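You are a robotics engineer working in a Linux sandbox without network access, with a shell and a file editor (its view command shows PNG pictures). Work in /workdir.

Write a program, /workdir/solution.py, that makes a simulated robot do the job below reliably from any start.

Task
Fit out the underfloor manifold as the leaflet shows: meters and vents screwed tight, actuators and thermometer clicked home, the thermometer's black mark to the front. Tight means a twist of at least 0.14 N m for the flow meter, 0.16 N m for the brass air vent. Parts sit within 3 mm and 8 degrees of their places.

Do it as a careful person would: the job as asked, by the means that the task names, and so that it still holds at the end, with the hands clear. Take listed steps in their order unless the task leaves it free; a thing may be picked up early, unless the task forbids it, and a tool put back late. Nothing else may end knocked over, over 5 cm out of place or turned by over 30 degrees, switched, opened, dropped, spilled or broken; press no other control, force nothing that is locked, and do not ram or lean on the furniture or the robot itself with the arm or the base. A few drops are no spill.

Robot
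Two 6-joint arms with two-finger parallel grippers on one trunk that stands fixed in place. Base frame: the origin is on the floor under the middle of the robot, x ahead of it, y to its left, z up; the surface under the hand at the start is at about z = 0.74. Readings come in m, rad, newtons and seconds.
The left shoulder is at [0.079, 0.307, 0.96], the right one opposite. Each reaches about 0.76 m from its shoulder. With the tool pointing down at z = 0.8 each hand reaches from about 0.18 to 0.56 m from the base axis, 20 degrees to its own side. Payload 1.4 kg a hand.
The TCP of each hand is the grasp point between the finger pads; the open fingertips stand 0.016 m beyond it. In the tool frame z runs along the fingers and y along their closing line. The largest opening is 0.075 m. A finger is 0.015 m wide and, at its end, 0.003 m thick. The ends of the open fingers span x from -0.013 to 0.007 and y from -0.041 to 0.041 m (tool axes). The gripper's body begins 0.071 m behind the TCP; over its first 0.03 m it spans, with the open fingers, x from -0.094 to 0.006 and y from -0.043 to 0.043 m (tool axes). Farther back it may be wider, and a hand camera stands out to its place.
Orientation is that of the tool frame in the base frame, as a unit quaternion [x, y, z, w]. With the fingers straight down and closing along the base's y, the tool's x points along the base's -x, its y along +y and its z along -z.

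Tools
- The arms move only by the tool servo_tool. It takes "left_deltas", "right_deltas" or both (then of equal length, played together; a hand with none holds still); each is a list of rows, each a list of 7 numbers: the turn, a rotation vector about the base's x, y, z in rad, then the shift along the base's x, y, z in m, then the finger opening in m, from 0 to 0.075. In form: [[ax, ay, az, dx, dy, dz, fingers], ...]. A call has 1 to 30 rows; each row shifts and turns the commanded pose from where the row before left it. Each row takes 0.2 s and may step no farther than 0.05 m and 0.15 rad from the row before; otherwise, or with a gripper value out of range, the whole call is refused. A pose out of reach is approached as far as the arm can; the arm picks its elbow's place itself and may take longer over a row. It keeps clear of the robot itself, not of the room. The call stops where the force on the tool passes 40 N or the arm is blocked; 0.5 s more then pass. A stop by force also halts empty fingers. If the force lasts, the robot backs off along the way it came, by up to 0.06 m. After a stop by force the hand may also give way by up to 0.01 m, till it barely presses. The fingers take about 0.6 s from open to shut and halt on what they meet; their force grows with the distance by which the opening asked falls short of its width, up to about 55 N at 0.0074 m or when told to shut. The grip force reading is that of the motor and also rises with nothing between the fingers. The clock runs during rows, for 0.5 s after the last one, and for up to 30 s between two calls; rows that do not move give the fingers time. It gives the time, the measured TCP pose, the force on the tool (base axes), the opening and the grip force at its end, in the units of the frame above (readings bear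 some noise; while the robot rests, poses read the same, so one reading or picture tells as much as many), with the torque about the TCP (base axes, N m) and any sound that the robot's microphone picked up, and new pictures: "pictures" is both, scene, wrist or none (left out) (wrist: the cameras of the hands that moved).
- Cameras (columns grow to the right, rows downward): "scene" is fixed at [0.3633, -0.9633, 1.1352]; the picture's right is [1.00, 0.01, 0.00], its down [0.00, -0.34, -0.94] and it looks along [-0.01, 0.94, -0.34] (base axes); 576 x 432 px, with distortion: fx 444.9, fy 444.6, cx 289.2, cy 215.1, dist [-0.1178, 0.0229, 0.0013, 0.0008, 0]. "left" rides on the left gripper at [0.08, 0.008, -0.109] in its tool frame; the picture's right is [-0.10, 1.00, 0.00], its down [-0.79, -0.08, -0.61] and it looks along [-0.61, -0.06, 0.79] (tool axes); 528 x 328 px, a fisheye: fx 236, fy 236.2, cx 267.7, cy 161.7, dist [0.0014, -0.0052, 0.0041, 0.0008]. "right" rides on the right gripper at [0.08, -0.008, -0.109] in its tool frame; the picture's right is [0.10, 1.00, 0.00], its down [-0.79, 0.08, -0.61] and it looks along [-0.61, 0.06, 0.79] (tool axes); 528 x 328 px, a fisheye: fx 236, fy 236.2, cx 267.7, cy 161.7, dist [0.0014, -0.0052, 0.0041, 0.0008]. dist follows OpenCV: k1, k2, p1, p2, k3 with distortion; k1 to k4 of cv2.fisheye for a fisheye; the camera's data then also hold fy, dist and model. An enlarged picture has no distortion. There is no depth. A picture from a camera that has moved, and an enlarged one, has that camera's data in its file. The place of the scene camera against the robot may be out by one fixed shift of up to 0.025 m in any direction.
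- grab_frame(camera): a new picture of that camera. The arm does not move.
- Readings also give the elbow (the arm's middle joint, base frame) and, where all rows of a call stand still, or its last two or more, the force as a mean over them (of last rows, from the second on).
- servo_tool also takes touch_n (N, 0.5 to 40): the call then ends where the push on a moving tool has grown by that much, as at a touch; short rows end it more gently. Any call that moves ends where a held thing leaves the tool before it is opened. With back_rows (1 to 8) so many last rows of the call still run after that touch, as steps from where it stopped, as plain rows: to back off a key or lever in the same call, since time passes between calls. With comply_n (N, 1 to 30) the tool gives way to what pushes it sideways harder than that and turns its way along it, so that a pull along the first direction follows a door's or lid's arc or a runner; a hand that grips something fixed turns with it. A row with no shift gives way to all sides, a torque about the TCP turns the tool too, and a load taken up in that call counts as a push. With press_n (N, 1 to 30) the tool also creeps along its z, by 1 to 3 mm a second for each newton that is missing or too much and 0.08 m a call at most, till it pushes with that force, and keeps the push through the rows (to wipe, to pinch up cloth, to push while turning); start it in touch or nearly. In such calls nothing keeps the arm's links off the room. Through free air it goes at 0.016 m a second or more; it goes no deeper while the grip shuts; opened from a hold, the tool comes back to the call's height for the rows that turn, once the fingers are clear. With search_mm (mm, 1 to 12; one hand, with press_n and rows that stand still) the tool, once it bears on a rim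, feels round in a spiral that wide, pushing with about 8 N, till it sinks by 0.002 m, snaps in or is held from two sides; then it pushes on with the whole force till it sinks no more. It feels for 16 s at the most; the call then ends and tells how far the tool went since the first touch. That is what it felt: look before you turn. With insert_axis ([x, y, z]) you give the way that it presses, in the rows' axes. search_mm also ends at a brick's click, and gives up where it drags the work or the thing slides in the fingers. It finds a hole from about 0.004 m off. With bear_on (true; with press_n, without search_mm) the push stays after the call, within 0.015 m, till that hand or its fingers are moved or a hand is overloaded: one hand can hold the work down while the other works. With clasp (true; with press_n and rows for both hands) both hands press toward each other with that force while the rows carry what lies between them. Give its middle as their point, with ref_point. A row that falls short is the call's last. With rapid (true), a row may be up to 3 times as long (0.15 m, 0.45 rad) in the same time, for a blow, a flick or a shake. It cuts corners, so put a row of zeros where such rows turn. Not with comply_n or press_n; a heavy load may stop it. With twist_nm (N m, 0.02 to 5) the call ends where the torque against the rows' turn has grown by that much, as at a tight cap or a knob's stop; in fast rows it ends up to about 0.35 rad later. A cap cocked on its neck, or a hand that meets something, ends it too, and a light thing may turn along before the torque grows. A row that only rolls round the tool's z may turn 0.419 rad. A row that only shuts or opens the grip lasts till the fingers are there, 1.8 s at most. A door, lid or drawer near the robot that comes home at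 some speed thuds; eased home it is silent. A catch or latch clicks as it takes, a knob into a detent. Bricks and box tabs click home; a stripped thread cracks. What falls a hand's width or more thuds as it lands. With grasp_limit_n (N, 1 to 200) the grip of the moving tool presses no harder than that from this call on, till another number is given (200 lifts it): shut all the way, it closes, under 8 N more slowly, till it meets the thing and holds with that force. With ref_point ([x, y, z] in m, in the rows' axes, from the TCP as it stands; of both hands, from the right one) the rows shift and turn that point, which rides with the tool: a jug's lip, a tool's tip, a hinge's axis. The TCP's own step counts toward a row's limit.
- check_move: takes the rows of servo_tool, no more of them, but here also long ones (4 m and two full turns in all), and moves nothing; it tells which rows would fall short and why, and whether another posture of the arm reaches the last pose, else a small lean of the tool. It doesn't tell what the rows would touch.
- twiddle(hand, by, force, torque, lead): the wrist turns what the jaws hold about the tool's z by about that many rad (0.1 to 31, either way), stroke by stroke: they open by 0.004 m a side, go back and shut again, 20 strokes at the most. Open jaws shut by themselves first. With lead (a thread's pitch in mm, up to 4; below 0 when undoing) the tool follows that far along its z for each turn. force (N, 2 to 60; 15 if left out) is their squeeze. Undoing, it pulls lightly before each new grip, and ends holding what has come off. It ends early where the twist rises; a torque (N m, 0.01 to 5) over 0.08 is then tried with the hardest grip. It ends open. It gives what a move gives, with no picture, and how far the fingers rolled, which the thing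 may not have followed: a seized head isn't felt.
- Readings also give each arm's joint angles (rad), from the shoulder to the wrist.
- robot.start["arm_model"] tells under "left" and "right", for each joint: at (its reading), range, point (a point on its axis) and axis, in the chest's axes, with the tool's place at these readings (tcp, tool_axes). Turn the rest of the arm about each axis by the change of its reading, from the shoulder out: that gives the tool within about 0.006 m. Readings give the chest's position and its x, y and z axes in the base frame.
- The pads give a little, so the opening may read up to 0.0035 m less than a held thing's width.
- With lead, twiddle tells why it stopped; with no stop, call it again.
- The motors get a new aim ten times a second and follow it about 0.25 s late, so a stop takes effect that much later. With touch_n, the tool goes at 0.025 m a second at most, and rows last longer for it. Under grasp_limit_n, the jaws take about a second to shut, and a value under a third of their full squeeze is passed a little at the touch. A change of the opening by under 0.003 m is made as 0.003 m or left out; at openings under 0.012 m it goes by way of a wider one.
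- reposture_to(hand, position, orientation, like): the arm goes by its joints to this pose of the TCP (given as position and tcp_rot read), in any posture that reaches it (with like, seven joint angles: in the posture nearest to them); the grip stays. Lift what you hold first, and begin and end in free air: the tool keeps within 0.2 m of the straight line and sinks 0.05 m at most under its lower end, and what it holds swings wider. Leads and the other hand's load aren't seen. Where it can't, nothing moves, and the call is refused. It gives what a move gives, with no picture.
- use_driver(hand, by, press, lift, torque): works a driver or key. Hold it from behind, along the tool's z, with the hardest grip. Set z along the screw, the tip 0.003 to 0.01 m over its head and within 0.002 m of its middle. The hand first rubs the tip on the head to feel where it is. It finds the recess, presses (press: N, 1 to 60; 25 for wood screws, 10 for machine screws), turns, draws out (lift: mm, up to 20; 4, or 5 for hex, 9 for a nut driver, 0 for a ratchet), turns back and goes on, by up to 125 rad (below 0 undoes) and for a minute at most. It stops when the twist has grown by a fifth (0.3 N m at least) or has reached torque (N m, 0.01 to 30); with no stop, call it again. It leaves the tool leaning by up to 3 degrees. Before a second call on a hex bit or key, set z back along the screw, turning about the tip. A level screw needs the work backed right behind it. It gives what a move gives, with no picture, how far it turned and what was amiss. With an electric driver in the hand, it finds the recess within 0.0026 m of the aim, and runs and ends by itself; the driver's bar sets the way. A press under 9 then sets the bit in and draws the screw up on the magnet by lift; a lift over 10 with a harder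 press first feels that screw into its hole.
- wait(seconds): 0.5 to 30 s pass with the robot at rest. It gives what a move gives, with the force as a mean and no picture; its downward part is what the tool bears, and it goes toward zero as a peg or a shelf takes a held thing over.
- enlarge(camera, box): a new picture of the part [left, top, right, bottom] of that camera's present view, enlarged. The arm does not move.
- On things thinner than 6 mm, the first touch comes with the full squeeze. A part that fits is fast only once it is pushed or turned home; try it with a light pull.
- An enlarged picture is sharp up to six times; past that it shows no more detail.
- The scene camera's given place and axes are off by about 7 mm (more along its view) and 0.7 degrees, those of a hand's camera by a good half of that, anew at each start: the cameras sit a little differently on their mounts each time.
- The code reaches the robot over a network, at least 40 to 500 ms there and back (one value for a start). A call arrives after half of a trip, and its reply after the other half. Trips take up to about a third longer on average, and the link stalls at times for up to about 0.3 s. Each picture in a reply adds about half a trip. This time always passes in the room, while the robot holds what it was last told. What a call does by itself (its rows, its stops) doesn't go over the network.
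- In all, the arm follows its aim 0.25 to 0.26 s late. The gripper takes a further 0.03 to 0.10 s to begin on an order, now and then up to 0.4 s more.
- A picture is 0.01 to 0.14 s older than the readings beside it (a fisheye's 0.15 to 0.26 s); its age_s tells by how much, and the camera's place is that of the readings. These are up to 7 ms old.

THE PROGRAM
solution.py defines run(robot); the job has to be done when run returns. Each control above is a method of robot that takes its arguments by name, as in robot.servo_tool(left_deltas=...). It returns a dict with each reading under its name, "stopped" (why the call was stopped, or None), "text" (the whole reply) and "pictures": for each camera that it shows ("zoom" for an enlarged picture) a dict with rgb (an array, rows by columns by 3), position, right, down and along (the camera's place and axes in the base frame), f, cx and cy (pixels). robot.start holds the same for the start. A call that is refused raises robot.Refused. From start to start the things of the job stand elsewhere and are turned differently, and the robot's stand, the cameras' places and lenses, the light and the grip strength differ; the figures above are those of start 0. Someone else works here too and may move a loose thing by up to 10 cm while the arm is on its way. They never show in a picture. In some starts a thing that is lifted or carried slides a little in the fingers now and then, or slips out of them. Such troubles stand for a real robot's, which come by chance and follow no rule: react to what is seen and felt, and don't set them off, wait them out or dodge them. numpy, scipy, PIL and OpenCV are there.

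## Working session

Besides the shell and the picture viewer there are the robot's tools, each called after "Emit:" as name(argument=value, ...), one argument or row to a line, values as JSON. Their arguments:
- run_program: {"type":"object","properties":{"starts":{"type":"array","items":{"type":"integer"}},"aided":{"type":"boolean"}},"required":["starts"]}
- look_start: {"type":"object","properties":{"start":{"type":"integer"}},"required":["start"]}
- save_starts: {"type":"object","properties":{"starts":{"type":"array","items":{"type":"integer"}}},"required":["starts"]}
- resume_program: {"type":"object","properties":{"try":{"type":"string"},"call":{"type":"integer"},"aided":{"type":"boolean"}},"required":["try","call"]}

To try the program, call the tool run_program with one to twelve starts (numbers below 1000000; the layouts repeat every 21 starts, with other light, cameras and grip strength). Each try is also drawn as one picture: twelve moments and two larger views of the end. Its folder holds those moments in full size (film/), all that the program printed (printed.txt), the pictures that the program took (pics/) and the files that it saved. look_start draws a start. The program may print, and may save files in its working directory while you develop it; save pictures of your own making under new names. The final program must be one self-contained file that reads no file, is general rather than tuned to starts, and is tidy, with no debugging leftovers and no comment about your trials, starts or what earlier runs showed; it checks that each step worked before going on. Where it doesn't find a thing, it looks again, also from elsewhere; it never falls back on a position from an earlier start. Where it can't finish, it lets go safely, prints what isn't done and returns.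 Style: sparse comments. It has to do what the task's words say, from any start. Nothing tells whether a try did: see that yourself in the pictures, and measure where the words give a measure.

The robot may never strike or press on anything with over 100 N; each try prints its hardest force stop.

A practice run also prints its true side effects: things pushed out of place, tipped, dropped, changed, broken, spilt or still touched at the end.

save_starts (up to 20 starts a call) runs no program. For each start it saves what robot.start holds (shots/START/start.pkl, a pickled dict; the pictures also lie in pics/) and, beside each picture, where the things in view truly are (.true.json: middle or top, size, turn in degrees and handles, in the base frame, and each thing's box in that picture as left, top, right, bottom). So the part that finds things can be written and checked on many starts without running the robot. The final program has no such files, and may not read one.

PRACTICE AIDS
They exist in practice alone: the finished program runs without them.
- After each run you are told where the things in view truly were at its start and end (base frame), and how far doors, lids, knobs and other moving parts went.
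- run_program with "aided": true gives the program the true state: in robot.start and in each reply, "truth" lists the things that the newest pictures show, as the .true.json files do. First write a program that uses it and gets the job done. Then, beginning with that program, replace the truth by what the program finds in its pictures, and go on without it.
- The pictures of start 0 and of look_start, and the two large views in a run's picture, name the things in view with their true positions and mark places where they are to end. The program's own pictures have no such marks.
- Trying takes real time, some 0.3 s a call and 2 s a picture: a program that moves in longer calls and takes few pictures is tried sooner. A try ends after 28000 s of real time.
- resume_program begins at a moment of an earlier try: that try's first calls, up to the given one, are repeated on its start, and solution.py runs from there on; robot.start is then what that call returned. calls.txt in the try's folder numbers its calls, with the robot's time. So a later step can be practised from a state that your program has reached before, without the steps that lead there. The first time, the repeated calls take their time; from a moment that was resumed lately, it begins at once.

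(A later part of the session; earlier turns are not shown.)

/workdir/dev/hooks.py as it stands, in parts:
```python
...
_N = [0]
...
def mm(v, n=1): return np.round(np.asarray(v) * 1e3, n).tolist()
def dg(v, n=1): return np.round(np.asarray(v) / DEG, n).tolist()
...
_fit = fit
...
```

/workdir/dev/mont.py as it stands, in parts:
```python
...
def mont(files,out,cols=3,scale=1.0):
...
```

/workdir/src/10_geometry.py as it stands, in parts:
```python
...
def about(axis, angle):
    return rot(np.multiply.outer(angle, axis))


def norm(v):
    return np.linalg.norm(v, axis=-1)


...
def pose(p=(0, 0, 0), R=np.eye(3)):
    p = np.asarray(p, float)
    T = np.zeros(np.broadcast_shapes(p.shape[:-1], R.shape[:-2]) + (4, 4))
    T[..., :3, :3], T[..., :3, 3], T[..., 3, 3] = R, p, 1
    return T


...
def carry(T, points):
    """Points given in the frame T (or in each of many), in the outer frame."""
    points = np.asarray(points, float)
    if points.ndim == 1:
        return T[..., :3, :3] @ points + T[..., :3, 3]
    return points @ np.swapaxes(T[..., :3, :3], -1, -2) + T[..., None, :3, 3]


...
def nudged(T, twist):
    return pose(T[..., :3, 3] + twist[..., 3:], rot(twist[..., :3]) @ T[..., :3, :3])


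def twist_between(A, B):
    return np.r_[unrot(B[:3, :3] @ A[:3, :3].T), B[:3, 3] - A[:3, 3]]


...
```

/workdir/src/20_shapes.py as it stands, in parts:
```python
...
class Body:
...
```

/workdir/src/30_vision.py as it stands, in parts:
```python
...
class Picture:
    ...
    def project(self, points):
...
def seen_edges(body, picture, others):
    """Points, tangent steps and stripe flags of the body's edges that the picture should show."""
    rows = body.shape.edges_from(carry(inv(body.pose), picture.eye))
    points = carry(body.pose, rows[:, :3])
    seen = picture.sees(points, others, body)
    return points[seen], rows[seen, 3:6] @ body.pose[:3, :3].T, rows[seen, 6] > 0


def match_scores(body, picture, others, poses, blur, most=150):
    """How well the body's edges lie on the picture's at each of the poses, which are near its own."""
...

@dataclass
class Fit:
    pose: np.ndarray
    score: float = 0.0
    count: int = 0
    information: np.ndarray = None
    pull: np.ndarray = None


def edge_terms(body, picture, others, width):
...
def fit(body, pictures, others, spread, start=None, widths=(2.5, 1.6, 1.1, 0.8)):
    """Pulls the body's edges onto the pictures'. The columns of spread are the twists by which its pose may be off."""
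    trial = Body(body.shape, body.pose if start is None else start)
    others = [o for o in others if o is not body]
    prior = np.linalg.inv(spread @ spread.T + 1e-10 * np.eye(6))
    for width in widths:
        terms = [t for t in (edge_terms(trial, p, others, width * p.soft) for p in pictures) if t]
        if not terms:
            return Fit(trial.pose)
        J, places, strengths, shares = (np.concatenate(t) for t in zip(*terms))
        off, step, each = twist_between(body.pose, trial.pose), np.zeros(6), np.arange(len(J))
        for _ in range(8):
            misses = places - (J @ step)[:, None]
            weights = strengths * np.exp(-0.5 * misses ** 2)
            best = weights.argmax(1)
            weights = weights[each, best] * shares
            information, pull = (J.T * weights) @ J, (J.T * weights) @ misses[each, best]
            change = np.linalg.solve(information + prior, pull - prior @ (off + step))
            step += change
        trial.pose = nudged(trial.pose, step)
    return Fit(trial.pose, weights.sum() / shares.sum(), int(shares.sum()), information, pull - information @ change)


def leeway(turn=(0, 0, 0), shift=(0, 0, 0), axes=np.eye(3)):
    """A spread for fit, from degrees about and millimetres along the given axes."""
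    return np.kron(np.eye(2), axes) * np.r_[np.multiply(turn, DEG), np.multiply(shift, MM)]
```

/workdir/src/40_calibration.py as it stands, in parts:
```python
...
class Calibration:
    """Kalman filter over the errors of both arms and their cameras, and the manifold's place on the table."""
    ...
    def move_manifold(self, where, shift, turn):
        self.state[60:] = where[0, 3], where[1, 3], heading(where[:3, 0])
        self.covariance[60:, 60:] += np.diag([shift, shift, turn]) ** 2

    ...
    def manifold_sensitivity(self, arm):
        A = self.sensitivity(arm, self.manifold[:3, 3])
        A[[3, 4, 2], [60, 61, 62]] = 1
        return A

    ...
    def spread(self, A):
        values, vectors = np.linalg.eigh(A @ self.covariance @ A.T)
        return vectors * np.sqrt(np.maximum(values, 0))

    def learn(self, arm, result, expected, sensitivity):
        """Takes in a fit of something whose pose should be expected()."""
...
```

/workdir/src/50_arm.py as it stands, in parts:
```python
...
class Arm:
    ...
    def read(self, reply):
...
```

```bash
cd /workdir && cat dev/hooks.py dev/tail.py dev/ld.py dev/mont.py dev/t.py
```

```text
# ================================================================ DEV HOOKS
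import pickle as _pickle, os as _os, time as _time, traceback as _tb
np.set_printoptions(precision=4, suppress=True, linewidth=200)
_N = [0]
DBG = dict(dir='dbg', calls=0, save=True)
def dlog(*a):
    with open(DBG.get('log', 'dev.txt'), 'a') as f: print('[%d]' % DBG['calls'], *a, file=f)
def mm(v, n=1): return np.round(np.asarray(v) * 1e3, n).tolist()
def dg(v, n=1): return np.round(np.asarray(v) / DEG, n).tolist()
def overlay(body, picture, others=(), k=1):
    im = np.ascontiguousarray(picture.rgb).copy()
    im[picture.blind > 0] = im[picture.blind > 0] * 0.8 + np.array([0, 0, 50])
    im = cv2.resize(im, None, fx=k, fy=k, interpolation=cv2.INTER_CUBIC)
    pts, _, _ = seen_edges(body, picture, others)
    t = edge_terms(body, picture, others, picture.soft)
    if t:
        w = (t[2] * np.exp(-0.5 * t[1] ** 2)).max(1)
        for u, wi in zip(picture.project(pts), w):
            cv2.circle(im, tuple(np.round((u * k + (k - 1) / 2) * 16).astype(int)), 16, (0, 255, 0) if wi > .3 else (255, 0, 255), -1, cv2.LINE_AA, 4)
    return im
_fit = fit
def fit(body, pictures, others, spread, start=None, **k):
    r = _fit(body, pictures, others, spread, start, **k)
    if DBG['save']:
        _N[0] += 1
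        _os.makedirs(DBG['dir'], exist_ok=True)
        d = twist_between(body.pose, r.pose)
        dlog('   fit#%d %s s=%.2f n=%d d=%s %s' % (_N[0], body.shape.name, r.score, r.count, mm(d[3:]), dg(d[:3])))
        im = overlay(Body(body.shape, r.pose), pictures[-1], [o for o in others if o is not body])
        cv2.imwrite('%s/%04d.jpg' % (DBG['dir'], _N[0]), im[..., ::-1], [cv2.IMWRITE_JPEG_QUALITY, 88])
    return r
_KNOWN = ('time_s', 'left_', 'right_', 'chest', 'left joints', 'right joints')
class _Rec:
    def __init__(s, robot):
        s._r = robot; s.start = robot.start; s.Refused = robot.Refused
        s._f = open('log.pkl', 'wb'); s._put('start', {}, robot.start)
    def _put(s, name, k, r):
        r = dict(r); r['pictures'] = {c: dict(p, rgb=cv2.imencode('.png', p['rgb'], [cv2.IMWRITE_PNG_COMPRESSION, 1])[1]) for c, p in r.get('pictures', {}).items()}
        _pickle.dump((name, k, r), s._f); s._f.flush()
    def __getattr__(s, name):
        def call(**k):
            r = getattr(s._r, name)(**k); DBG['calls'] += 1; s._put(name, k, r)
            if name not in ('enlarge', 'grab_frame'):
                extra = [l for l in r['text'].split('\n') if l and not l.startswith(_KNOWN)]
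                if extra or r.get('stopped'): dlog('   !', name, 'stopped=%s' % r.get('stopped'), extra)
            return r
        return call
def readlog(path):
    f = open(path, 'rb')
    while True:
        try: name, k, r = _pickle.load(f)
        except Exception: return
        for p in r['pictures'].values(): p['rgb'] = cv2.imdecode(p['rgb'], 1)
        yield name, k, r
_run = run
def run(robot):
    t = _time.time()
    try: _run(_Rec(robot))
    except Exception: dlog(_tb.format_exc()); print(_tb.format_exc()[-600:])
    dlog('real time', _time.time() - t, 'cpu', _time.process_time())
import glob,sys
sys.path.insert(0,'/workdir/dev')
from mont import mont
for _f in sorted(glob.glob('/workdir/src/*.py'))+['/workdir/dev/hooks.py']: exec(compile(open(_f).read(),_f,'exec'))
DBG['save']=False;DBG['log']='/dev/stdout'
import pickle,time,json
import sys,glob
from PIL import Image, ImageDraw
def mont(files,out,cols=3,scale=1.0):
    ims=[Image.open(f) if isinstance(f,str) else Image.fromarray(f) for f in files]
    ims=[i.convert('RGB').resize((int(i.width*scale),int(i.height*scale)),Image.LANCZOS) for i in ims]
    rows=[ims[i:i+cols] for i in range(0,len(ims),cols)]
    W=Image.new('RGB',(max(sum(i.width for i in r) for r in rows),sum(max(i.height for i in r) for r in rows)))
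    y=0;k=0
    for r in rows:
        x=0
        for i in r:
            W.paste(i,(x,y))
            if isinstance(files[k],str): ImageDraw.Draw(W).text((x+2,y+2),files[k].split('/')[-1],fill=(255,255,0))
            x+=i.width;k+=1
        y+=max(i.height for i in r)
    W.save(out)
if __name__=='__main__':
    mont(sys.argv[3:],'/workdir/pics/m.png',int(sys.argv[1]),float(sys.argv[2]))
exec(open('dev/ld.py').read())
class R: pass
out=[];D=[]
for run in ['006_start8','006_start17']:
    L=pickle.load(open(f'runs/{run}/log.pkl','rb'));rob=R();rob.start=L[0][2]
    cal=Calibration();arms={h:Arm(rob,h,cal) for h in('left','right')}
    t=rob.start['truth'][0];cal.move_manifold(pose(t['centre'],about(Z,t['yaw']*DEG)),0,0)
    for (tag,k,r),nx in zip(L,L[1:]):
        if not k: continue
        h='left' if 'left_deltas' in k else 'right' if 'right_deltas' in k else None
        if not h: continue
        a=arms[h];a.read(r)
        if tag in('cal','rack'):
            ps=[a.picture(r['pictures'][h]),a.picture(nx[2]['pictures']['zoom'])]
        if tag=='rack': D.append((run,h,'rack',ps,a.tool,a.gap))
        if tag=='cal':
            t0=time.time();b=Body(MANIFOLD,cal.manifold);S=cal.spread(cal.manifold_sensitivity(a))
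            c=np.array([swung(b.pose,w,ps[0].eye) for w in grid(span(.09,.012),span(.09,.012),span(.09,.03))@ps[0].camera[:3,:3].T])
            s=match_scores(b,ps[0],[],c,2.5);f=fit(b,ps[:1],[],2*S,c[s.argmax()]);f=fit(b,ps,[],2*S,f.pose,widths=(1.2,.8))
            P=carry(inv(b.pose),a.tool[:3,3]);e=carry(f.pose,P)-a.tool[:3,3]
            D.append((run,h,'cal',ps,a.tool,a.gap,f.pose))
            cal.learn(a,f,lambda:cal.manifold,cal.manifold_sensitivity)
            out.append('%s %.2f %.2f %d %s %s %.1fs'%(h[0],s.max(),f.score,f.count,mm(e),dg(twist_between(b.pose,f.pose)[:3]),time.time()-t0))
    print(cal.state[60:],t['centre'],t['yaw']*DEG)
for i in range(32): print(out[i].ljust(60),out[32+i])
```

View /workdir/start0/pics/000_scene.png

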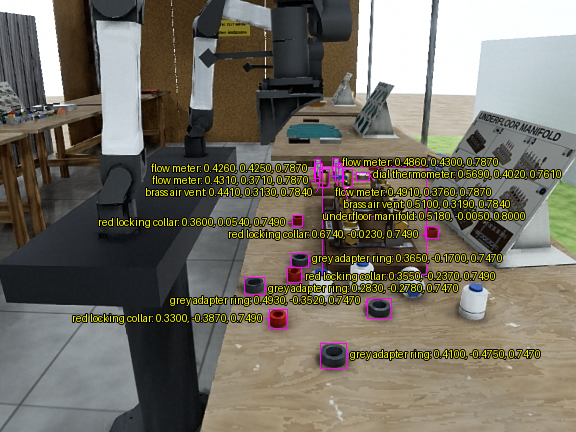

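```bash
cd /workdir && rm -f dev/V.pkl dev/V2.pkl; ls pics runs/*/ | head -80; ls runs/002_start4/pics runs/003_start4/pics; cat dev/e1.py; cat shots/0/pics/*scene.true.json | head -60
```

```text
pics:
m.png
m2.png
m3.png
m_scene0.png
m_scene1.png
z0.png
z1.png

runs/002_start4/:
pics

runs/003_start4/:
calls.txt
film
film.png
pics
printed.txt
solution.py

runs/004_start0/:
calls.txt
film
film.png
log.pkl
pics
printed.txt
solution.py

runs/005_start0/:
calls.txt
film
film.png
log.pkl
pics
printed.txt
solution.py

runs/006_start17/:
calls.txt
film
film.png
log.pkl
pics
printed.txt
solution.py

runs/006_start8/:
calls.txt
film
film.png
log.pkl
pics
printed.txt
solution.py
runs/002_start4/pics:
000_left.json
000_left.png
000_right.json
000_right.png
000_scene.json
000_scene.png

runs/003_start4/pics:
000_left.json
000_left.png
000_right.json
000_right.png
000_scene.json
000_scene.png
001_zoom.json
001_zoom.png
002_zoom.json
002_zoom.png
003_zoom.json
003_zoom.png
004_zoom.json
004_zoom.png
005_zoom.json
005_zoom.png
006_zoom.json
006_zoom.png
007_zoom.json
007_zoom.png
008_zoom.json
008_zoom.png
009_zoom.json
009_zoom.png
010_zoom.json
010_zoom.png
011_zoom.json
011_zoom.png
013_zoom.json
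013_zoom.png
014_zoom.json
014_zoom.png
015_zoom.json
015_zoom.png
def zoom_at(b,cam,P,half,tag=''):
    c=b.robot.start['pictures'][cam];u=proj(c,P)[0];d=np.linalg.norm(P-c['position']);s=half*c['f']/d
    box=[max(0,u[0]-s*4/3),max(0,u[1]-s),min(576,u[0]+s*4/3),min(432,u[1]+s)]
    try: b.call('enlarge',tag=tag,camera=cam,box=[int(x) for x in box])
    except Exception as e: print(e)
def run(robot):
    b=Bot(robot);D=np.radians
    T=robot.start['truth'];by={}
    for t in T: by.setdefault(t['name'],[]).append(t)
    M=np.array(by['underfloor manifold'][0]['centre'])
    sc=robot.start['pictures']['scene']
    for dy in (-.14,0,.14): zoom_at(b,'scene',M+[0,dy,0],.085,'man')
    rng=np.random.default_rng(1)
    for h in SIDE:
        s=SIDE[h];n=0
        b.go(h,[.33,.2*s,.98],ori(-s*.3))
        while n<16:
            p=np.array([M[0]+rng.uniform(-.15,.03),M[1]+s*rng.uniform(-.05,.2),rng.uniform(.91,.99)])
            az=np.arctan2(p[1]-.3*s,p[0]-.06);R=ori(az+D(rng.uniform(-70,70)),D(rng.uniform(-5,30)))
            if margin(h,p,R)<.1: continue
            n+=1
            b.go(h,p,R,pictures='wrist',tag='cal',rest=2)
            b.call('enlarge',tag='calz',camera=h,box=[170,40,370,240])
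        b.go(h,[.28,.35*s,1.0],ori(0))
    if sc['position'][1]>0:
        h='left'
        for t in by['flow meter'][:2]+by['dial thermometer']+by['brass air vent'][:1]: zoom_at(b,'scene',np.array(t['centre']),.05,'part')
        S=np.array([.33,.53,.9])
        for yaw,g in ((0,.075),(90,.075),(90,.02)):
            b.go(h,S,ori(D(yaw+10)),gap=g);zoom_at(b,'scene',S+[0,0,.05],.11,'grip');zoom_at(b,'scene',S+[0,0,.02],.045,'grip')
        b.go(h,S,ori(D(10)))
        for t,z,g,tilt in ((by['flow meter'][0],.785,.045,0),(by['brass air vent'][0],.79,.05,0),(by['dial thermometer'][0],.782,.07,20)):
            p=np.array([*t['centre'][:2],z]);R=ori(D(t['yaw']+90),D(tilt))
            b.go(h,p+[0,0,.1],R,gap=g,pictures='wrist',tag='rack');b.call('enlarge',camera=h,box=[170,0,370,200])
            b.go(h,p+[0,0,.05],R,gap=g,pictures='wrist',tag='rack');b.call('enlarge',camera=h,box=[170,0,370,200])
            b.go(h,p,R,step=.01,pictures='wrist',tag='rack');b.call('enlarge',camera=h,box=[200,80,340,220])
            b.go(h,p,R,gap=0,rest=4,pictures='wrist',tag='rack');b.call('enlarge',camera=h,box=[200,80,340,220])
            b.go(h,p+[0,0,.1],R,step=.01,pictures='wrist',tag='rack');b.call('enlarge',camera=h,box=[200,80,340,220])
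            S2=np.array([.33,.56,.97]);b.go(h,S2,ori(D(100),D(tilt)));zoom_at(b,'scene',S2,.045,'held')
            b.go(h,p+[0,0,.1],R);b.go(h,p,R,step=.01);b.go(h,p,R,gap=g,rest=3);b.go(h,p+[0,0,.1],R)
    else:
        im=sc['rgb'].astype(int);m=((im[...,2]-im[...,0]>60)&(im[...,2]-im[...,1]>40)).astype(np.uint8)
        n,l,st,ce=cv2.connectedComponentsWithStats(m)
        for i in range(1,n):
            P=onplane(sc,ce[i],.785)[0]
            if P[1]<-.15 and st[i,4]>10: zoom_at(b,'scene',P-[0,0,.02],.05,'part')
        for t in by.get('white actuator',[])+by['grey adapter ring']+by['red locking collar']:
            if t['centre'][1]<-.15: zoom_at(b,'scene',np.array(t['centre']),.04,'part')
    b.save()
{"time_s": 0.0, "things": [{"name": "underfloor manifold", "centre": [0.518, -0.005, 0.8], "size": [0.42, 0.19, 0.12], "yaw": -91.0, "tilt": 0, "foot_top_z": [0.74, 0.86], "box": [322, 166, 426, 274]}, {"name": "red locking collar", "centre": [0.36, 0.054, 0.749], "size": [0.027, 0.026, 0.018], "yaw": -32.0, "tilt": 0, "foot_top_z": [0.74, 0.758], "box": [292, 215, 302, 226]}, {"name": "red locking collar", "centre": [0.674, -0.023, 0.749], "size": [0.027, 0.026, 0.018], "yaw": -51.0, "tilt": 0, "foot_top_z": [0.74, 0.758], "box": [425, 226, 438, 238]}, {"name": "red locking collar", "centre": [0.355, -0.237, 0.749], "size": [0.027, 0.026, 0.018], "yaw": 21.0, "tilt": 0, "foot_top_z": [0.74, 0.758], "box": [287, 267, 301, 282]}, {"name": "red locking collar", "centre": [0.33, -0.387, 0.749], "size": [0.027, 0.026, 0.018], "yaw": -42.0, "tilt": 0, "foot_top_z": [0.74, 0.758], "box": [269, 309, 287, 328]}, {"name": "grey adapter ring", "centre": [0.283, -0.278, 0.747], "size": [0.036, 0.034, 0.015], "yaw": 73.0, "tilt": 0, "foot_top_z": [0.74, 0.755], "box": [244, 277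, 264, 294]}, {"name": "grey adapter ring", "centre": [0.493, -0.352, 0.747], "size": [0.036, 0.034, 0.015], "yaw": 143.0, "tilt": 0, "foot_top_z": [0.74, 0.755], "box": [367, 298, 391, 318]}, {"name": "grey adapter ring", "centre": [0.365, -0.17, 0.747], "size": [0.036, 0.034, 0.015], "yaw": 162.0, "tilt": 0, "foot_top_z": [0.74, 0.755], "box": [291, 253, 308, 267]}, {"name": "grey adapter ring", "centre": [0.41, -0.475, 0.747], "size": [0.036, 0.034, 0.015], "yaw": 49.0, "tilt": 0, "foot_top_z": [0.74, 0.755], "box": [320, 343, 346, 368]}, {"name": "flow meter", "centre": [0.426, 0.425, 0.787], "size": [0.024, 0.024, 0.066], "yaw": -85.0, "tilt": 0, "foot_top_z": [0.754, 0.82], "box": [314, 159, 320, 178]}, {"name": "flow meter", "centre": [0.486, 0.43, 0.787], "size": [0.024, 0.024, 0.066], "yaw": -85.0, "tilt": 0, "foot_top_z": [0.754, 0.82], "box": [332, 158, 338, 176]}, {"name": "flow meter", "centre": [0.431, 0.371, 0.787], "size": [0.024, 0.024, 0.066], "yaw": -85.0, "tilt": 0, "foot_top_z": [0.754, 0.82], "box": [315, 163, 322, 182]}, {"name": "flow meter", "centre": [0.491, 0.376, 0.787], "size": [0.024, 0.024, 0.066], "yaw": -85.0, "tilt": 0, "foot_top_z": [0.754, 0.82], "box": [335, 163, 342, 181]}, {"name": "brass air vent", "centre": [0.441, 0.313, 0.784], "size": [0.03, 0.03, 0.06], "yaw": -85.0, "tilt": 0, "foot_top_z": [0.754, 0.814], "box": [319, 169, 329, 187]}, {"name": "brass air vent", "centre": [0.51, 0.319, 0.784], "size": [0.03, 0.03, 0.06], "yaw": -85.0, "tilt": 0, "foot_top_z": [0.754, 0.814], "box": [343, 169, 352, 186]}, {"name": "dial thermometer", "centre": [0.569, 0.402, 0.761], "size": [0.04, 0.04, 0.033], "yaw": -85.0, "tilt": 0, "foot_top_z": [0.744, 0.777], "box": [356, 172, 369, 180]}]}
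```

```bash
cd /workdir && python dev/mont.py 2 1.5 start0/pics/000_left.png start0/pics/000_right.png shots/8/pics/*left.png shots/8/pics/*right.png; ls shots/8/pics
```

```text
000_left.json
000_left.png
000_left.true.json
000_right.json
000_right.png
000_right.true.json
000_scene.json
000_scene.png
000_scene.true.json
```

View /workdir/pics/m.png

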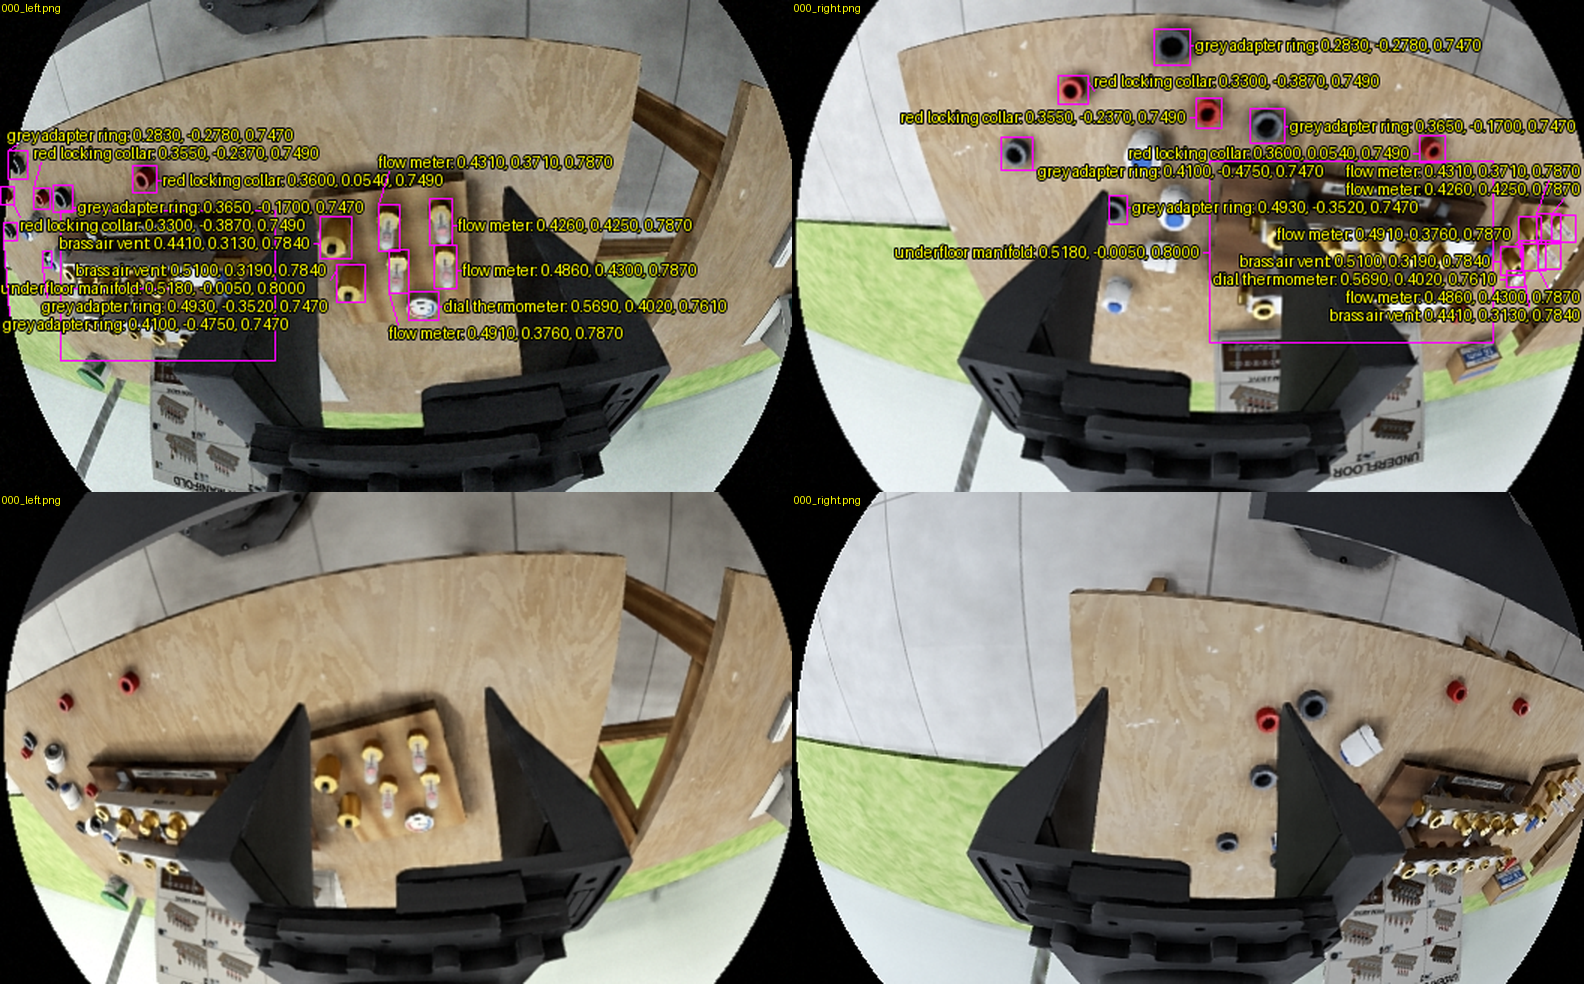

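```bash
cd /workdir && cat > dev/t2.py <<'EOF'
exec(open('dev/ld.py').read())
L=pickle.load(open(f'runs/006_start8/log.pkl','rb'))
ims=[];im2=[]
for (tag,k,r),nx in zip(L,L[1:]):
    if tag=='rack':
        ims.append(nx[2]['pictures']['zoom']['rgb'])
    if tag in('held','part'): im2.append(r['pictures']['zoom']['rgb'])
mont(ims,'pics/m.png',5,0.75)
mont(im2,'pics/m2.png',4,0.75)
EOF
python dev/t2.py
```

```text
(no output)
```

View /workdir/pics/m.png

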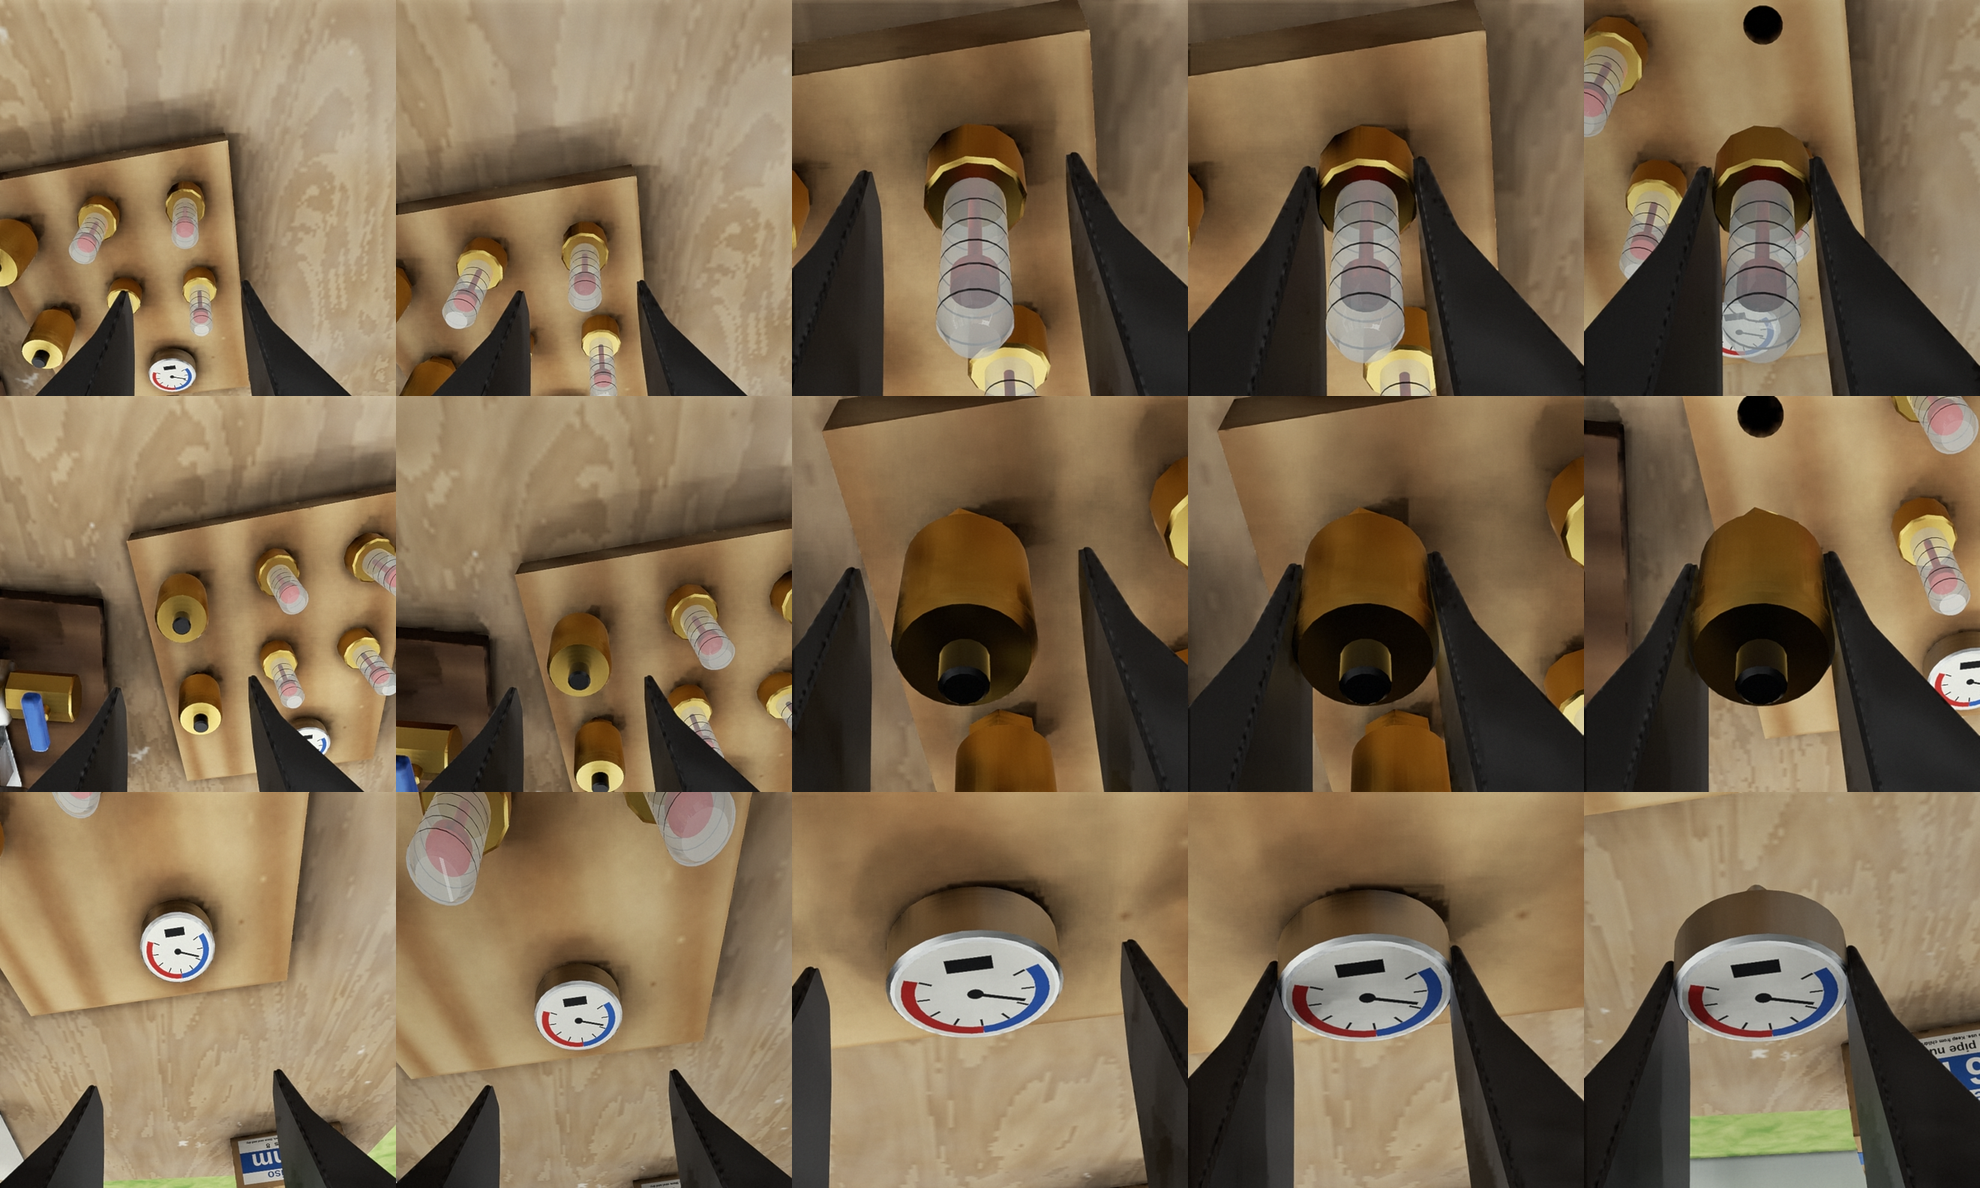

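View /workdir/pics/m2.png

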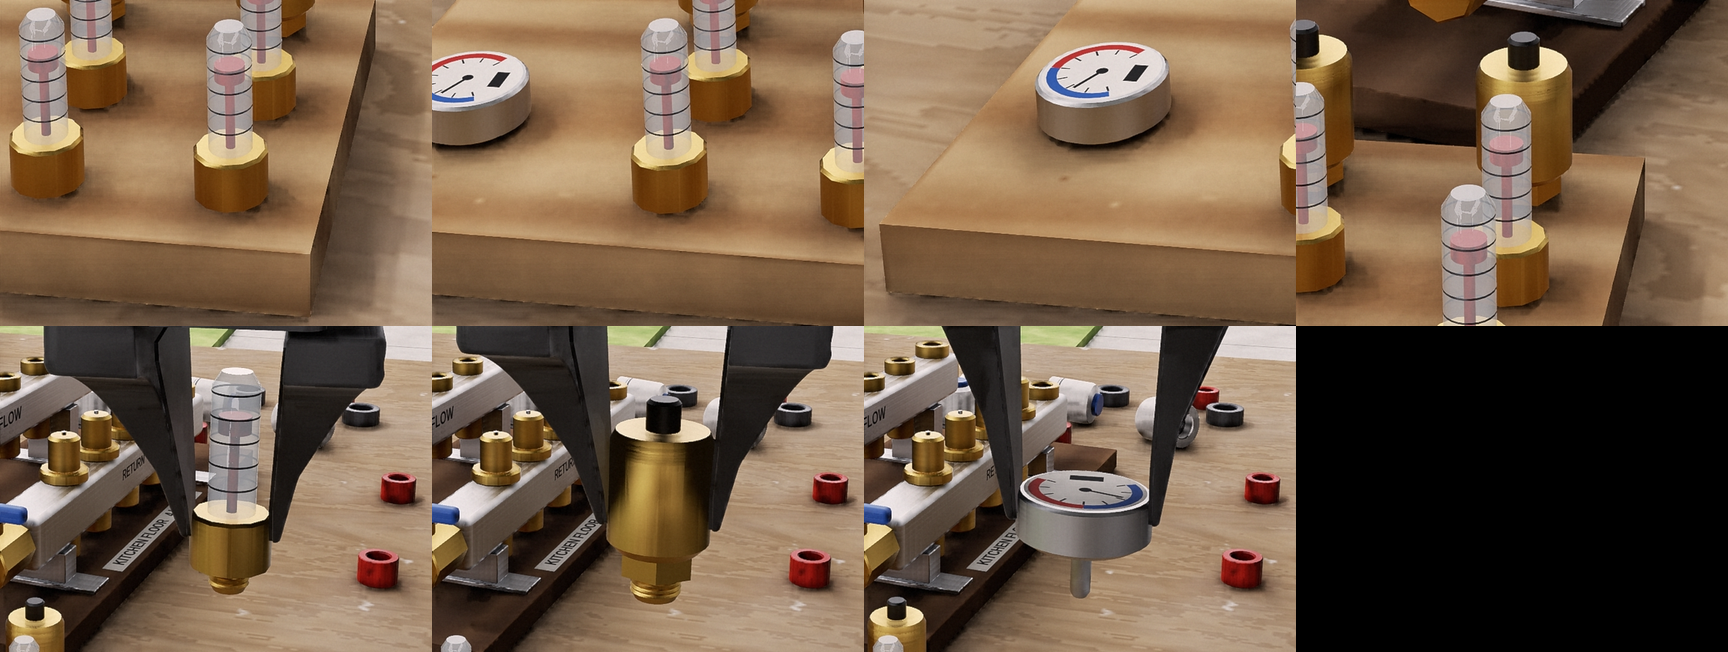

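```bash
cd /workdir && python - <<'EOF'
s=open('src/30_vision.py').read()
s=s.replace('''def leeway(turn''','''def search(body, pictures, others, spread, starts=3, count=1500):
    """Like fit, where the pose may be off by many pixels: samples poses, coarse to fine, and fits the best few."""
    picture, random = pictures[0], np.random.default_rng(0)
    points = seen_edges(body, picture, others)[0]
    if len(points) < 10:
        return Fit(body.pose)
    moves = (picture.project(carry(nudged(body.pose, 0.01 * spread.T), points)) - picture.project(points)) / 0.01
    ways, sizes, _ = np.linalg.svd(moves.reshape(len(moves), -1) / np.sqrt(len(points)), full_matrices=False)
    ways, sizes = ways.T @ spread.T, sizes + 1e-6
    samples = random.normal(0, 1.3, (2 * count, len(sizes)))
    blurs = [b for b in (9, 6, 4, 2.5) if np.prod(np.maximum(1, 3.5 * sizes / b)) > count / 4]
    for blur in blurs + [2.5, 1.5]:
        scores = match_scores(body, picture, others, nudged(body.pose, samples @ ways), blur)
        order, best = np.argsort(0.002 * norm(samples) ** 2 - scores)[:400], []
        while len(order) and len(best) < 20:
            best.append(samples[order[0]])
            order = order[norm((samples[order] - best[-1]) * sizes) > 1.5 * blur]
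        samples = np.repeat(best, count // len(best), 0)
        samples = np.r_[best, samples + random.normal(0, np.minimum(0.6, 0.6 * blur / sizes), samples.shape)]
    trials = [fit(body, pictures, others, spread, nudged(body.pose, z @ ways)) for z in [0 * sizes] + best[:starts]]
    return max(trials, key=lambda trial: trial.score - 0.002 * trial.surprise)


def leeway(turn''')
s=s.replace('''    pull: np.ndarray = None
''','''    pull: np.ndarray = None
    surprise: float = 0.0
''')
s=s.replace('''    return Fit(trial.pose, weights.sum() / shares.sum(), int(shares.sum()), information, pull - information @ change)''','''    return Fit(trial.pose, weights.sum() / shares.sum(), int(shares.sum()), TRUST * information,
               TRUST * (pull - information @ change), (off + step) @ prior @ (off + step))''')
s=s.replace('''@dataclass
class Fit:''','''TRUST = 0.15  # the errors of neighbouring edge points are far from independent


@dataclass
class Fit:''')
s=s.replace("change = np.linalg.solve(information + prior, pull - prior @ (off + step))","change = np.linalg.solve(TRUST * information + prior, TRUST * pull - prior @ (off + step))")
open('src/30_vision.py','w').write(s)
s=open('dev/hooks.py').read()
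s=s.replace("_fit = fit\ndef fit(body, pictures, others, spread, start=None, **k):\n    r = _fit(body, pictures, others, spread, start, **k)","_search = search\ndef search(body, pictures, others, spread, **k):\n    r = _search(body, pictures, others, spread, **k)")
s=s.replace("s=%.2f n=%d d=%s %s' % (_N[0], body.shape.name, r.score, r.count,","s=%.2f n=%d u=%.0f d=%s %s' % (_N[0], body.shape.name, r.score, r.count, r.surprise,")
open('dev/hooks.py','w').write(s)
EOF
cat > dev/t.py <<'EOF'
exec(open('dev/ld.py').read())
class R: pass
out=[];D=[]
for run in ['006_start8','006_start17']:
    L=pickle.load(open(f'runs/{run}/log.pkl','rb'));rob=R();rob.start=L[0][2]
    cal=Calibration();arms={h:Arm(rob,h,cal) for h in('left','right')}
    t=rob.start['truth'][0];cal.move_manifold(pose(t['centre'],about(Z,t['yaw']*DEG)),0,0)
    for (tag,k,r),nx in zip(L,L[1:]):
        if not k: continue
        h='left' if 'left_deltas' in k else 'right' if 'right_deltas' in k else None
        if not h: continue
        a=arms[h];a.read(r)
        if tag in('cal','rack'):
            ps=[a.picture(r['pictures'][h]),a.picture(nx[2]['pictures']['zoom'])]
        if tag=='rack': D.append((run,h,'rack',[r['pictures'][h],nx[2]['pictures']['zoom']],a.camera,a.tool,a.gap))
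        if tag=='cal':
            t0=time.time();b=Body(MANIFOLD,cal.manifold);S=cal.spread(cal.manifold_sensitivity(a))
            f=search(b,ps,[],1.5*S)
            P=carry(inv(b.pose),a.tool[:3,3]);e=carry(f.pose,P)-a.tool[:3,3]
            if f.score>.55: cal.learn(a,f,lambda:cal.manifold,cal.manifold_sensitivity)
            out.append('%s %.2f %d u%.0f %s %s %.1fs'%(h[0],f.score,f.count,f.surprise,mm(e),dg(twist_between(b.pose,f.pose)[:3]),time.time()-t0))
    print(cal.state[60:],t['centre'],t['yaw']*DEG)
    for h in arms: print(h,dg(cal.of(h)[:6]),cal.of(h)[6:9],dg(cal.of(h)[9:12]),mm(cal.of(h)[12:15]),dg(cal.of(h)[15:18]),mm(cal.of(h)[18:21]))
for i in range(32): print(out[i].ljust(60),out[32+i])
pickle.dump(D,open('dev/D.pkl','wb'))
EOF
time python dev/t.py
```

```text
[ 0.5498  0.0549 -1.683 ] [0.549, 0.058, 0.8] -1.6755160819145565
left [-1.0, 0.3, -0.7, -0.9, 1.3, 2.2] [0.0004 0.0026 0.0044] [-0.0, -0.2, -0.0] [-0.2, -0.2, -0.1] [-0.1, 0.2, -0.0] [-1.7, 3.9, 1.6]
right [-0.5, 2.3, -2.2, 2.0, -1.7, -0.3] [-0.0004  0.0025  0.0049] [-0.1, -0.2, -0.0] [0.2, 0.2, -1.4] [-0.3, 0.1, 0.0] [0.1, -1.9, -6.2]
[ 0.5065  0.0128 -1.5659] [0.502, 0.016, 0.8] -1.5533430342749532
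left [-0.7, -0.3, -0.1, -2.2, 0.5, 4.1] [0.0005 0.003  0.0035] [-0.1, -0.3, -0.0] [-0.1, -1.6, 0.1] [-0.2, 0.4, 0.2] [-2.0, -4.5, -1.9]
right [-0.1, -0.3, 0.7, -2.3, -1.2, -0.8] [0.0008 0.0035 0.0036] [-0.1, -0.6, -0.0] [0.1, 1.6, -0.8] [-0.2, -0.4, -0.0] [-3.6, 0.5, 5.0]
l 0.71 226 u0 [-0.9, -2.3, -3.4] [-1.0, 1.5, 2.8] 0.7s       l 0.75 339 u0 [-4.9, 5.1, -7.6] [0.1, 2.4, 4.4] 0.8s
l 0.72 929 u2 [-12.7, 1.3, -0.6] [-0.9, 1.5, -0.6] 0.8s      l 0.73 930 u4 [-4.9, -3.9, -0.9] [-1.1, 2.9, -0.9] 0.8s
l 0.68 703 u2 [-0.9, -1.5, 1.2] [0.1, -0.1, -0.1] 0.6s       l 0.74 849 u1 [0.4, 0.8, 1.0] [0.1, -0.1, -0.0] 0.7s
l 0.69 974 u6 [0.9, 3.0, -0.4] [0.0, 0.1, 0.5] 0.8s          l 0.73 893 u2 [0.3, 1.6, -0.0] [-0.0, 0.1, 0.3] 0.7s
l 0.68 393 u1 [0.2, -1.0, 1.4] [0.0, -0.1, -0.1] 0.6s        l 0.75 548 u1 [-1.4, -0.7, -0.1] [0.2, -0.2, -0.1] 0.6s
l 0.68 858 u1 [-2.2, -0.6, -0.4] [-0.2, 0.1, -0.1] 0.7s      l 0.71 571 u1 [0.3, -0.9, 0.0] [-0.1, -0.3, -0.1] 0.6s
l 0.71 838 u1 [-0.3, -0.7, 1.5] [-0.2, -0.2, 0.0] 0.7s       l 0.77 831 u1 [0.4, 1.4, 0.6] [-0.2, 0.0, 0.1] 0.7s
l 0.65 859 u1 [-0.5, 0.6, -1.0] [0.1, 0.1, 0.0] 0.7s         l 0.75 812 u1 [0.7, 0.4, 0.9] [-0.1, -0.1, 0.1] 0.9s
l 0.68 596 u1 [0.7, 0.4, 0.2] [0.0, 0.0, 0.1] 0.8s           l 0.71 859 u1 [-0.9, 0.1, -0.5] [0.1, 0.1, -0.1] 0.7s
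l 0.54 841 u4 [-1.7, -1.8, -1.2] [-0.1, 0.1, -0.3] 0.8s      l 0.71 698 u2 [-0.7, -1.2, 0.1] [0.1, 0.1, -0.2] 0.6s
l 0.66 279 u1 [0.2, -0.7, 0.8] [-0.0, -0.2, -0.2] 0.5s       l 0.63 744 u2 [0.4, 0.9, -1.2] [-0.0, 0.1, 0.3] 0.7s
l 0.62 838 u1 [-1.0, 0.5, -1.9] [0.1, 0.2, -0.0] 0.8s        l 0.69 286 u1 [1.1, 0.2, 0.9] [-0.0, -0.3, -0.0] 0.4s
l 0.71 712 u0 [-0.4, -0.4, -0.4] [0.1, -0.0, -0.1] 0.8s      l 0.70 757 u1 [-1.2, -0.4, -0.7] [0.1, 0.1, -0.1] 0.7s
l 0.68 510 u1 [-0.1, 0.1, 1.1] [-0.1, -0.1, 0.0] 0.6s        l 0.76 812 u1 [0.7, 0.7, 0.9] [-0.1, -0.2, 0.2] 0.6s
l 0.70 822 u1 [0.6, -0.2, -0.5] [-0.1, 0.0, 0.0] 0.7s        l 0.73 647 u1 [-1.0, 0.0, -0.3] [0.0, 0.1, -0.1] 0.6s
l 0.65 707 u3 [-1.0, -0.7, 0.8] [0.0, -0.0, -0.3] 0.6s       l 0.74 796 u0 [0.6, -0.3, -0.3] [-0.1, -0.0, 0.0] 0.7s
r 0.72 751 u1 [-10.1, 4.5, -3.1] [2.1, 0.1, -0.2] 0.8s       r 0.72 598 u1 [-13.1, -12.9, 2.3] [-0.8, 3.0, -1.3] 0.7s
r 0.73 665 u1 [1.5, -1.2, -1.0] [-0.2, 0.3, 0.1] 0.7s        r 0.70 763 u2 [-0.3, 2.5, -1.5] [-0.1, 0.3, 0.3] 0.6s
r 0.71 693 u1 [0.3, -1.7, -0.2] [-0.0, -0.1, 0.0] 0.7s       r 0.72 722 u1 [2.0, -1.0, 2.4] [0.1, -0.3, -0.1] 0.7s
r 0.71 882 u1 [1.0, -0.7, 1.1] [0.2, -0.1, -0.3] 0.8s        r 0.70 711 u2 [-2.7, 0.0, -0.6] [0.2, 0.5, 0.1] 0.6s
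r 0.71 641 u1 [-1.5, 0.1, -0.5] [0.1, -0.0, 0.1] 0.6s        r 0.51 700 u3 [-3.6, -0.1, -2.5] [-0.1, 0.4, -0.2] 0.6s
r 0.68 633 u1 [0.0, -0.1, 1.2] [0.1, -0.2, 0.1] 0.6s         r 0.70 782 u1 [0.9, -1.3, -0.1] [-0.1, -0.0, 0.0] 0.6s
r 0.64 270 u1 [-0.9, -1.3, -1.3] [-0.2, 0.2, -0.0] 0.4s      r 0.72 831 u1 [-0.8, 0.4, 0.3] [0.3, 0.1, -0.1] 0.7s
r 0.75 545 u2 [0.0, 2.5, 0.5] [0.2, -0.1, 0.1] 0.6s          r 0.72 773 u1 [0.3, -1.0, -0.4] [-0.1, 0.1, -0.1] 0.7s
r 0.61 542 u1 [0.9, -0.4, -0.5] [-0.0, 0.1, -0.2] 0.7s       r 0.71 780 u1 [-0.4, 0.5, -0.1] [0.1, 0.1, 0.0] 0.7s
r 0.72 430 u0 [0.4, 0.2, -0.2] [0.0, -0.1, -0.0] 0.6s        r 0.69 722 u1 [0.8, -0.6, 0.4] [-0.0, -0.1, -0.1] 0.7s
r 0.66 506 u2 [-1.0, 0.6, 0.1] [-0.0, 0.1, 0.3] 0.7s         r 0.64 371 u2 [-0.7, 0.5, -0.2] [-0.1, 0.0, 0.3] 0.5s
r 0.59 911 u20 [5.5, 7.2, 3.4] [0.2, -0.4, 0.4] 0.8s         r 0.70 517 u1 [-0.7, 0.8, 0.6] [0.0, -0.0, 0.2] 0.6s
r 0.71 695 u5 [-1.6, -2.8, -0.4] [-0.3, 0.3, -0.3] 0.7s      r 0.69 549 u2 [0.8, 0.8, 0.0] [0.2, -0.1, -0.2] 0.6s
r 0.73 739 u1 [-0.8, -0.7, -1.1] [-0.1, 0.1, -0.1] 0.7s      r 0.70 517 u2 [0.8, -1.1, 0.5] [0.0, 0.0, -0.2] 0.6s
r 0.71 624 u3 [-0.3, 2.5, 1.0] [0.3, -0.2, 0.2] 0.6s         r 0.74 434 u1 [-1.3, -1.2, -0.9] [-0.2, 0.1, -0.0] 0.6s
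r 0.72 849 u1 [0.4, -0.1, 0.3] [-0.1, -0.0, -0.1] 0.7s       r 0.70 467 u2 [-0.5, 2.0, 0.1] [0.1, -0.0, 0.2] 0.6s
real	0m44.948s
user	0m43.749s
sys	0m1.095s
```

```bash
cd /workdir && sed -i 's/^            if f.score>.55.*/            if f.score<.625: ims+=[overlay(Body(MANIFOLD,f.pose),p) for p in ps];bad.append((b,ps,S))\n            if f.score>.6: cal.learn(a,f,lambda:cal.manifold,cal.manifold_sensitivity)/; s/^out=\[\];D=\[\]/out=[];D=[];ims=[];bad=[]/' dev/t.py && echo "mont(ims,'pics/m.png',4,1);pickle.dump(bad,open('dev/bad.pkl','wb'))" >> dev/t.py && python dev/t.py | grep -E " 0\.(5|4|6[012])[0-9]* [0-9]+ u"
```

```text
l 0.54 841 u4 [-1.7, -1.8, -1.2] [-0.1, 0.1, -0.3] 0.7s      l 0.71 698 u2 [-0.7, -1.2, 0.1] [0.1, 0.1, -0.2] 0.7s
l 0.62 838 u1 [-1.0, 0.5, -1.9] [0.1, 0.2, -0.0] 0.7s        l 0.69 286 u1 [1.1, 0.2, 0.9] [-0.0, -0.3, -0.0] 0.4s
r 0.71 641 u1 [-1.5, 0.1, -0.5] [0.1, -0.0, 0.1] 0.6s        r 0.51 700 u3 [-3.6, -0.1, -2.5] [-0.1, 0.4, -0.2] 0.7s
r 0.61 542 u1 [0.9, -0.4, -0.5] [-0.0, 0.1, -0.2] 0.6s       r 0.71 780 u1 [-0.4, 0.5, -0.1] [0.1, 0.1, 0.0] 0.4s
r 0.59 911 u20 [5.5, 7.2, 3.4] [0.2, -0.4, 0.4] 0.7s         r 0.70 517 u1 [-0.7, 0.8, 0.6] [0.0, -0.0, 0.2] 0.4s
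```

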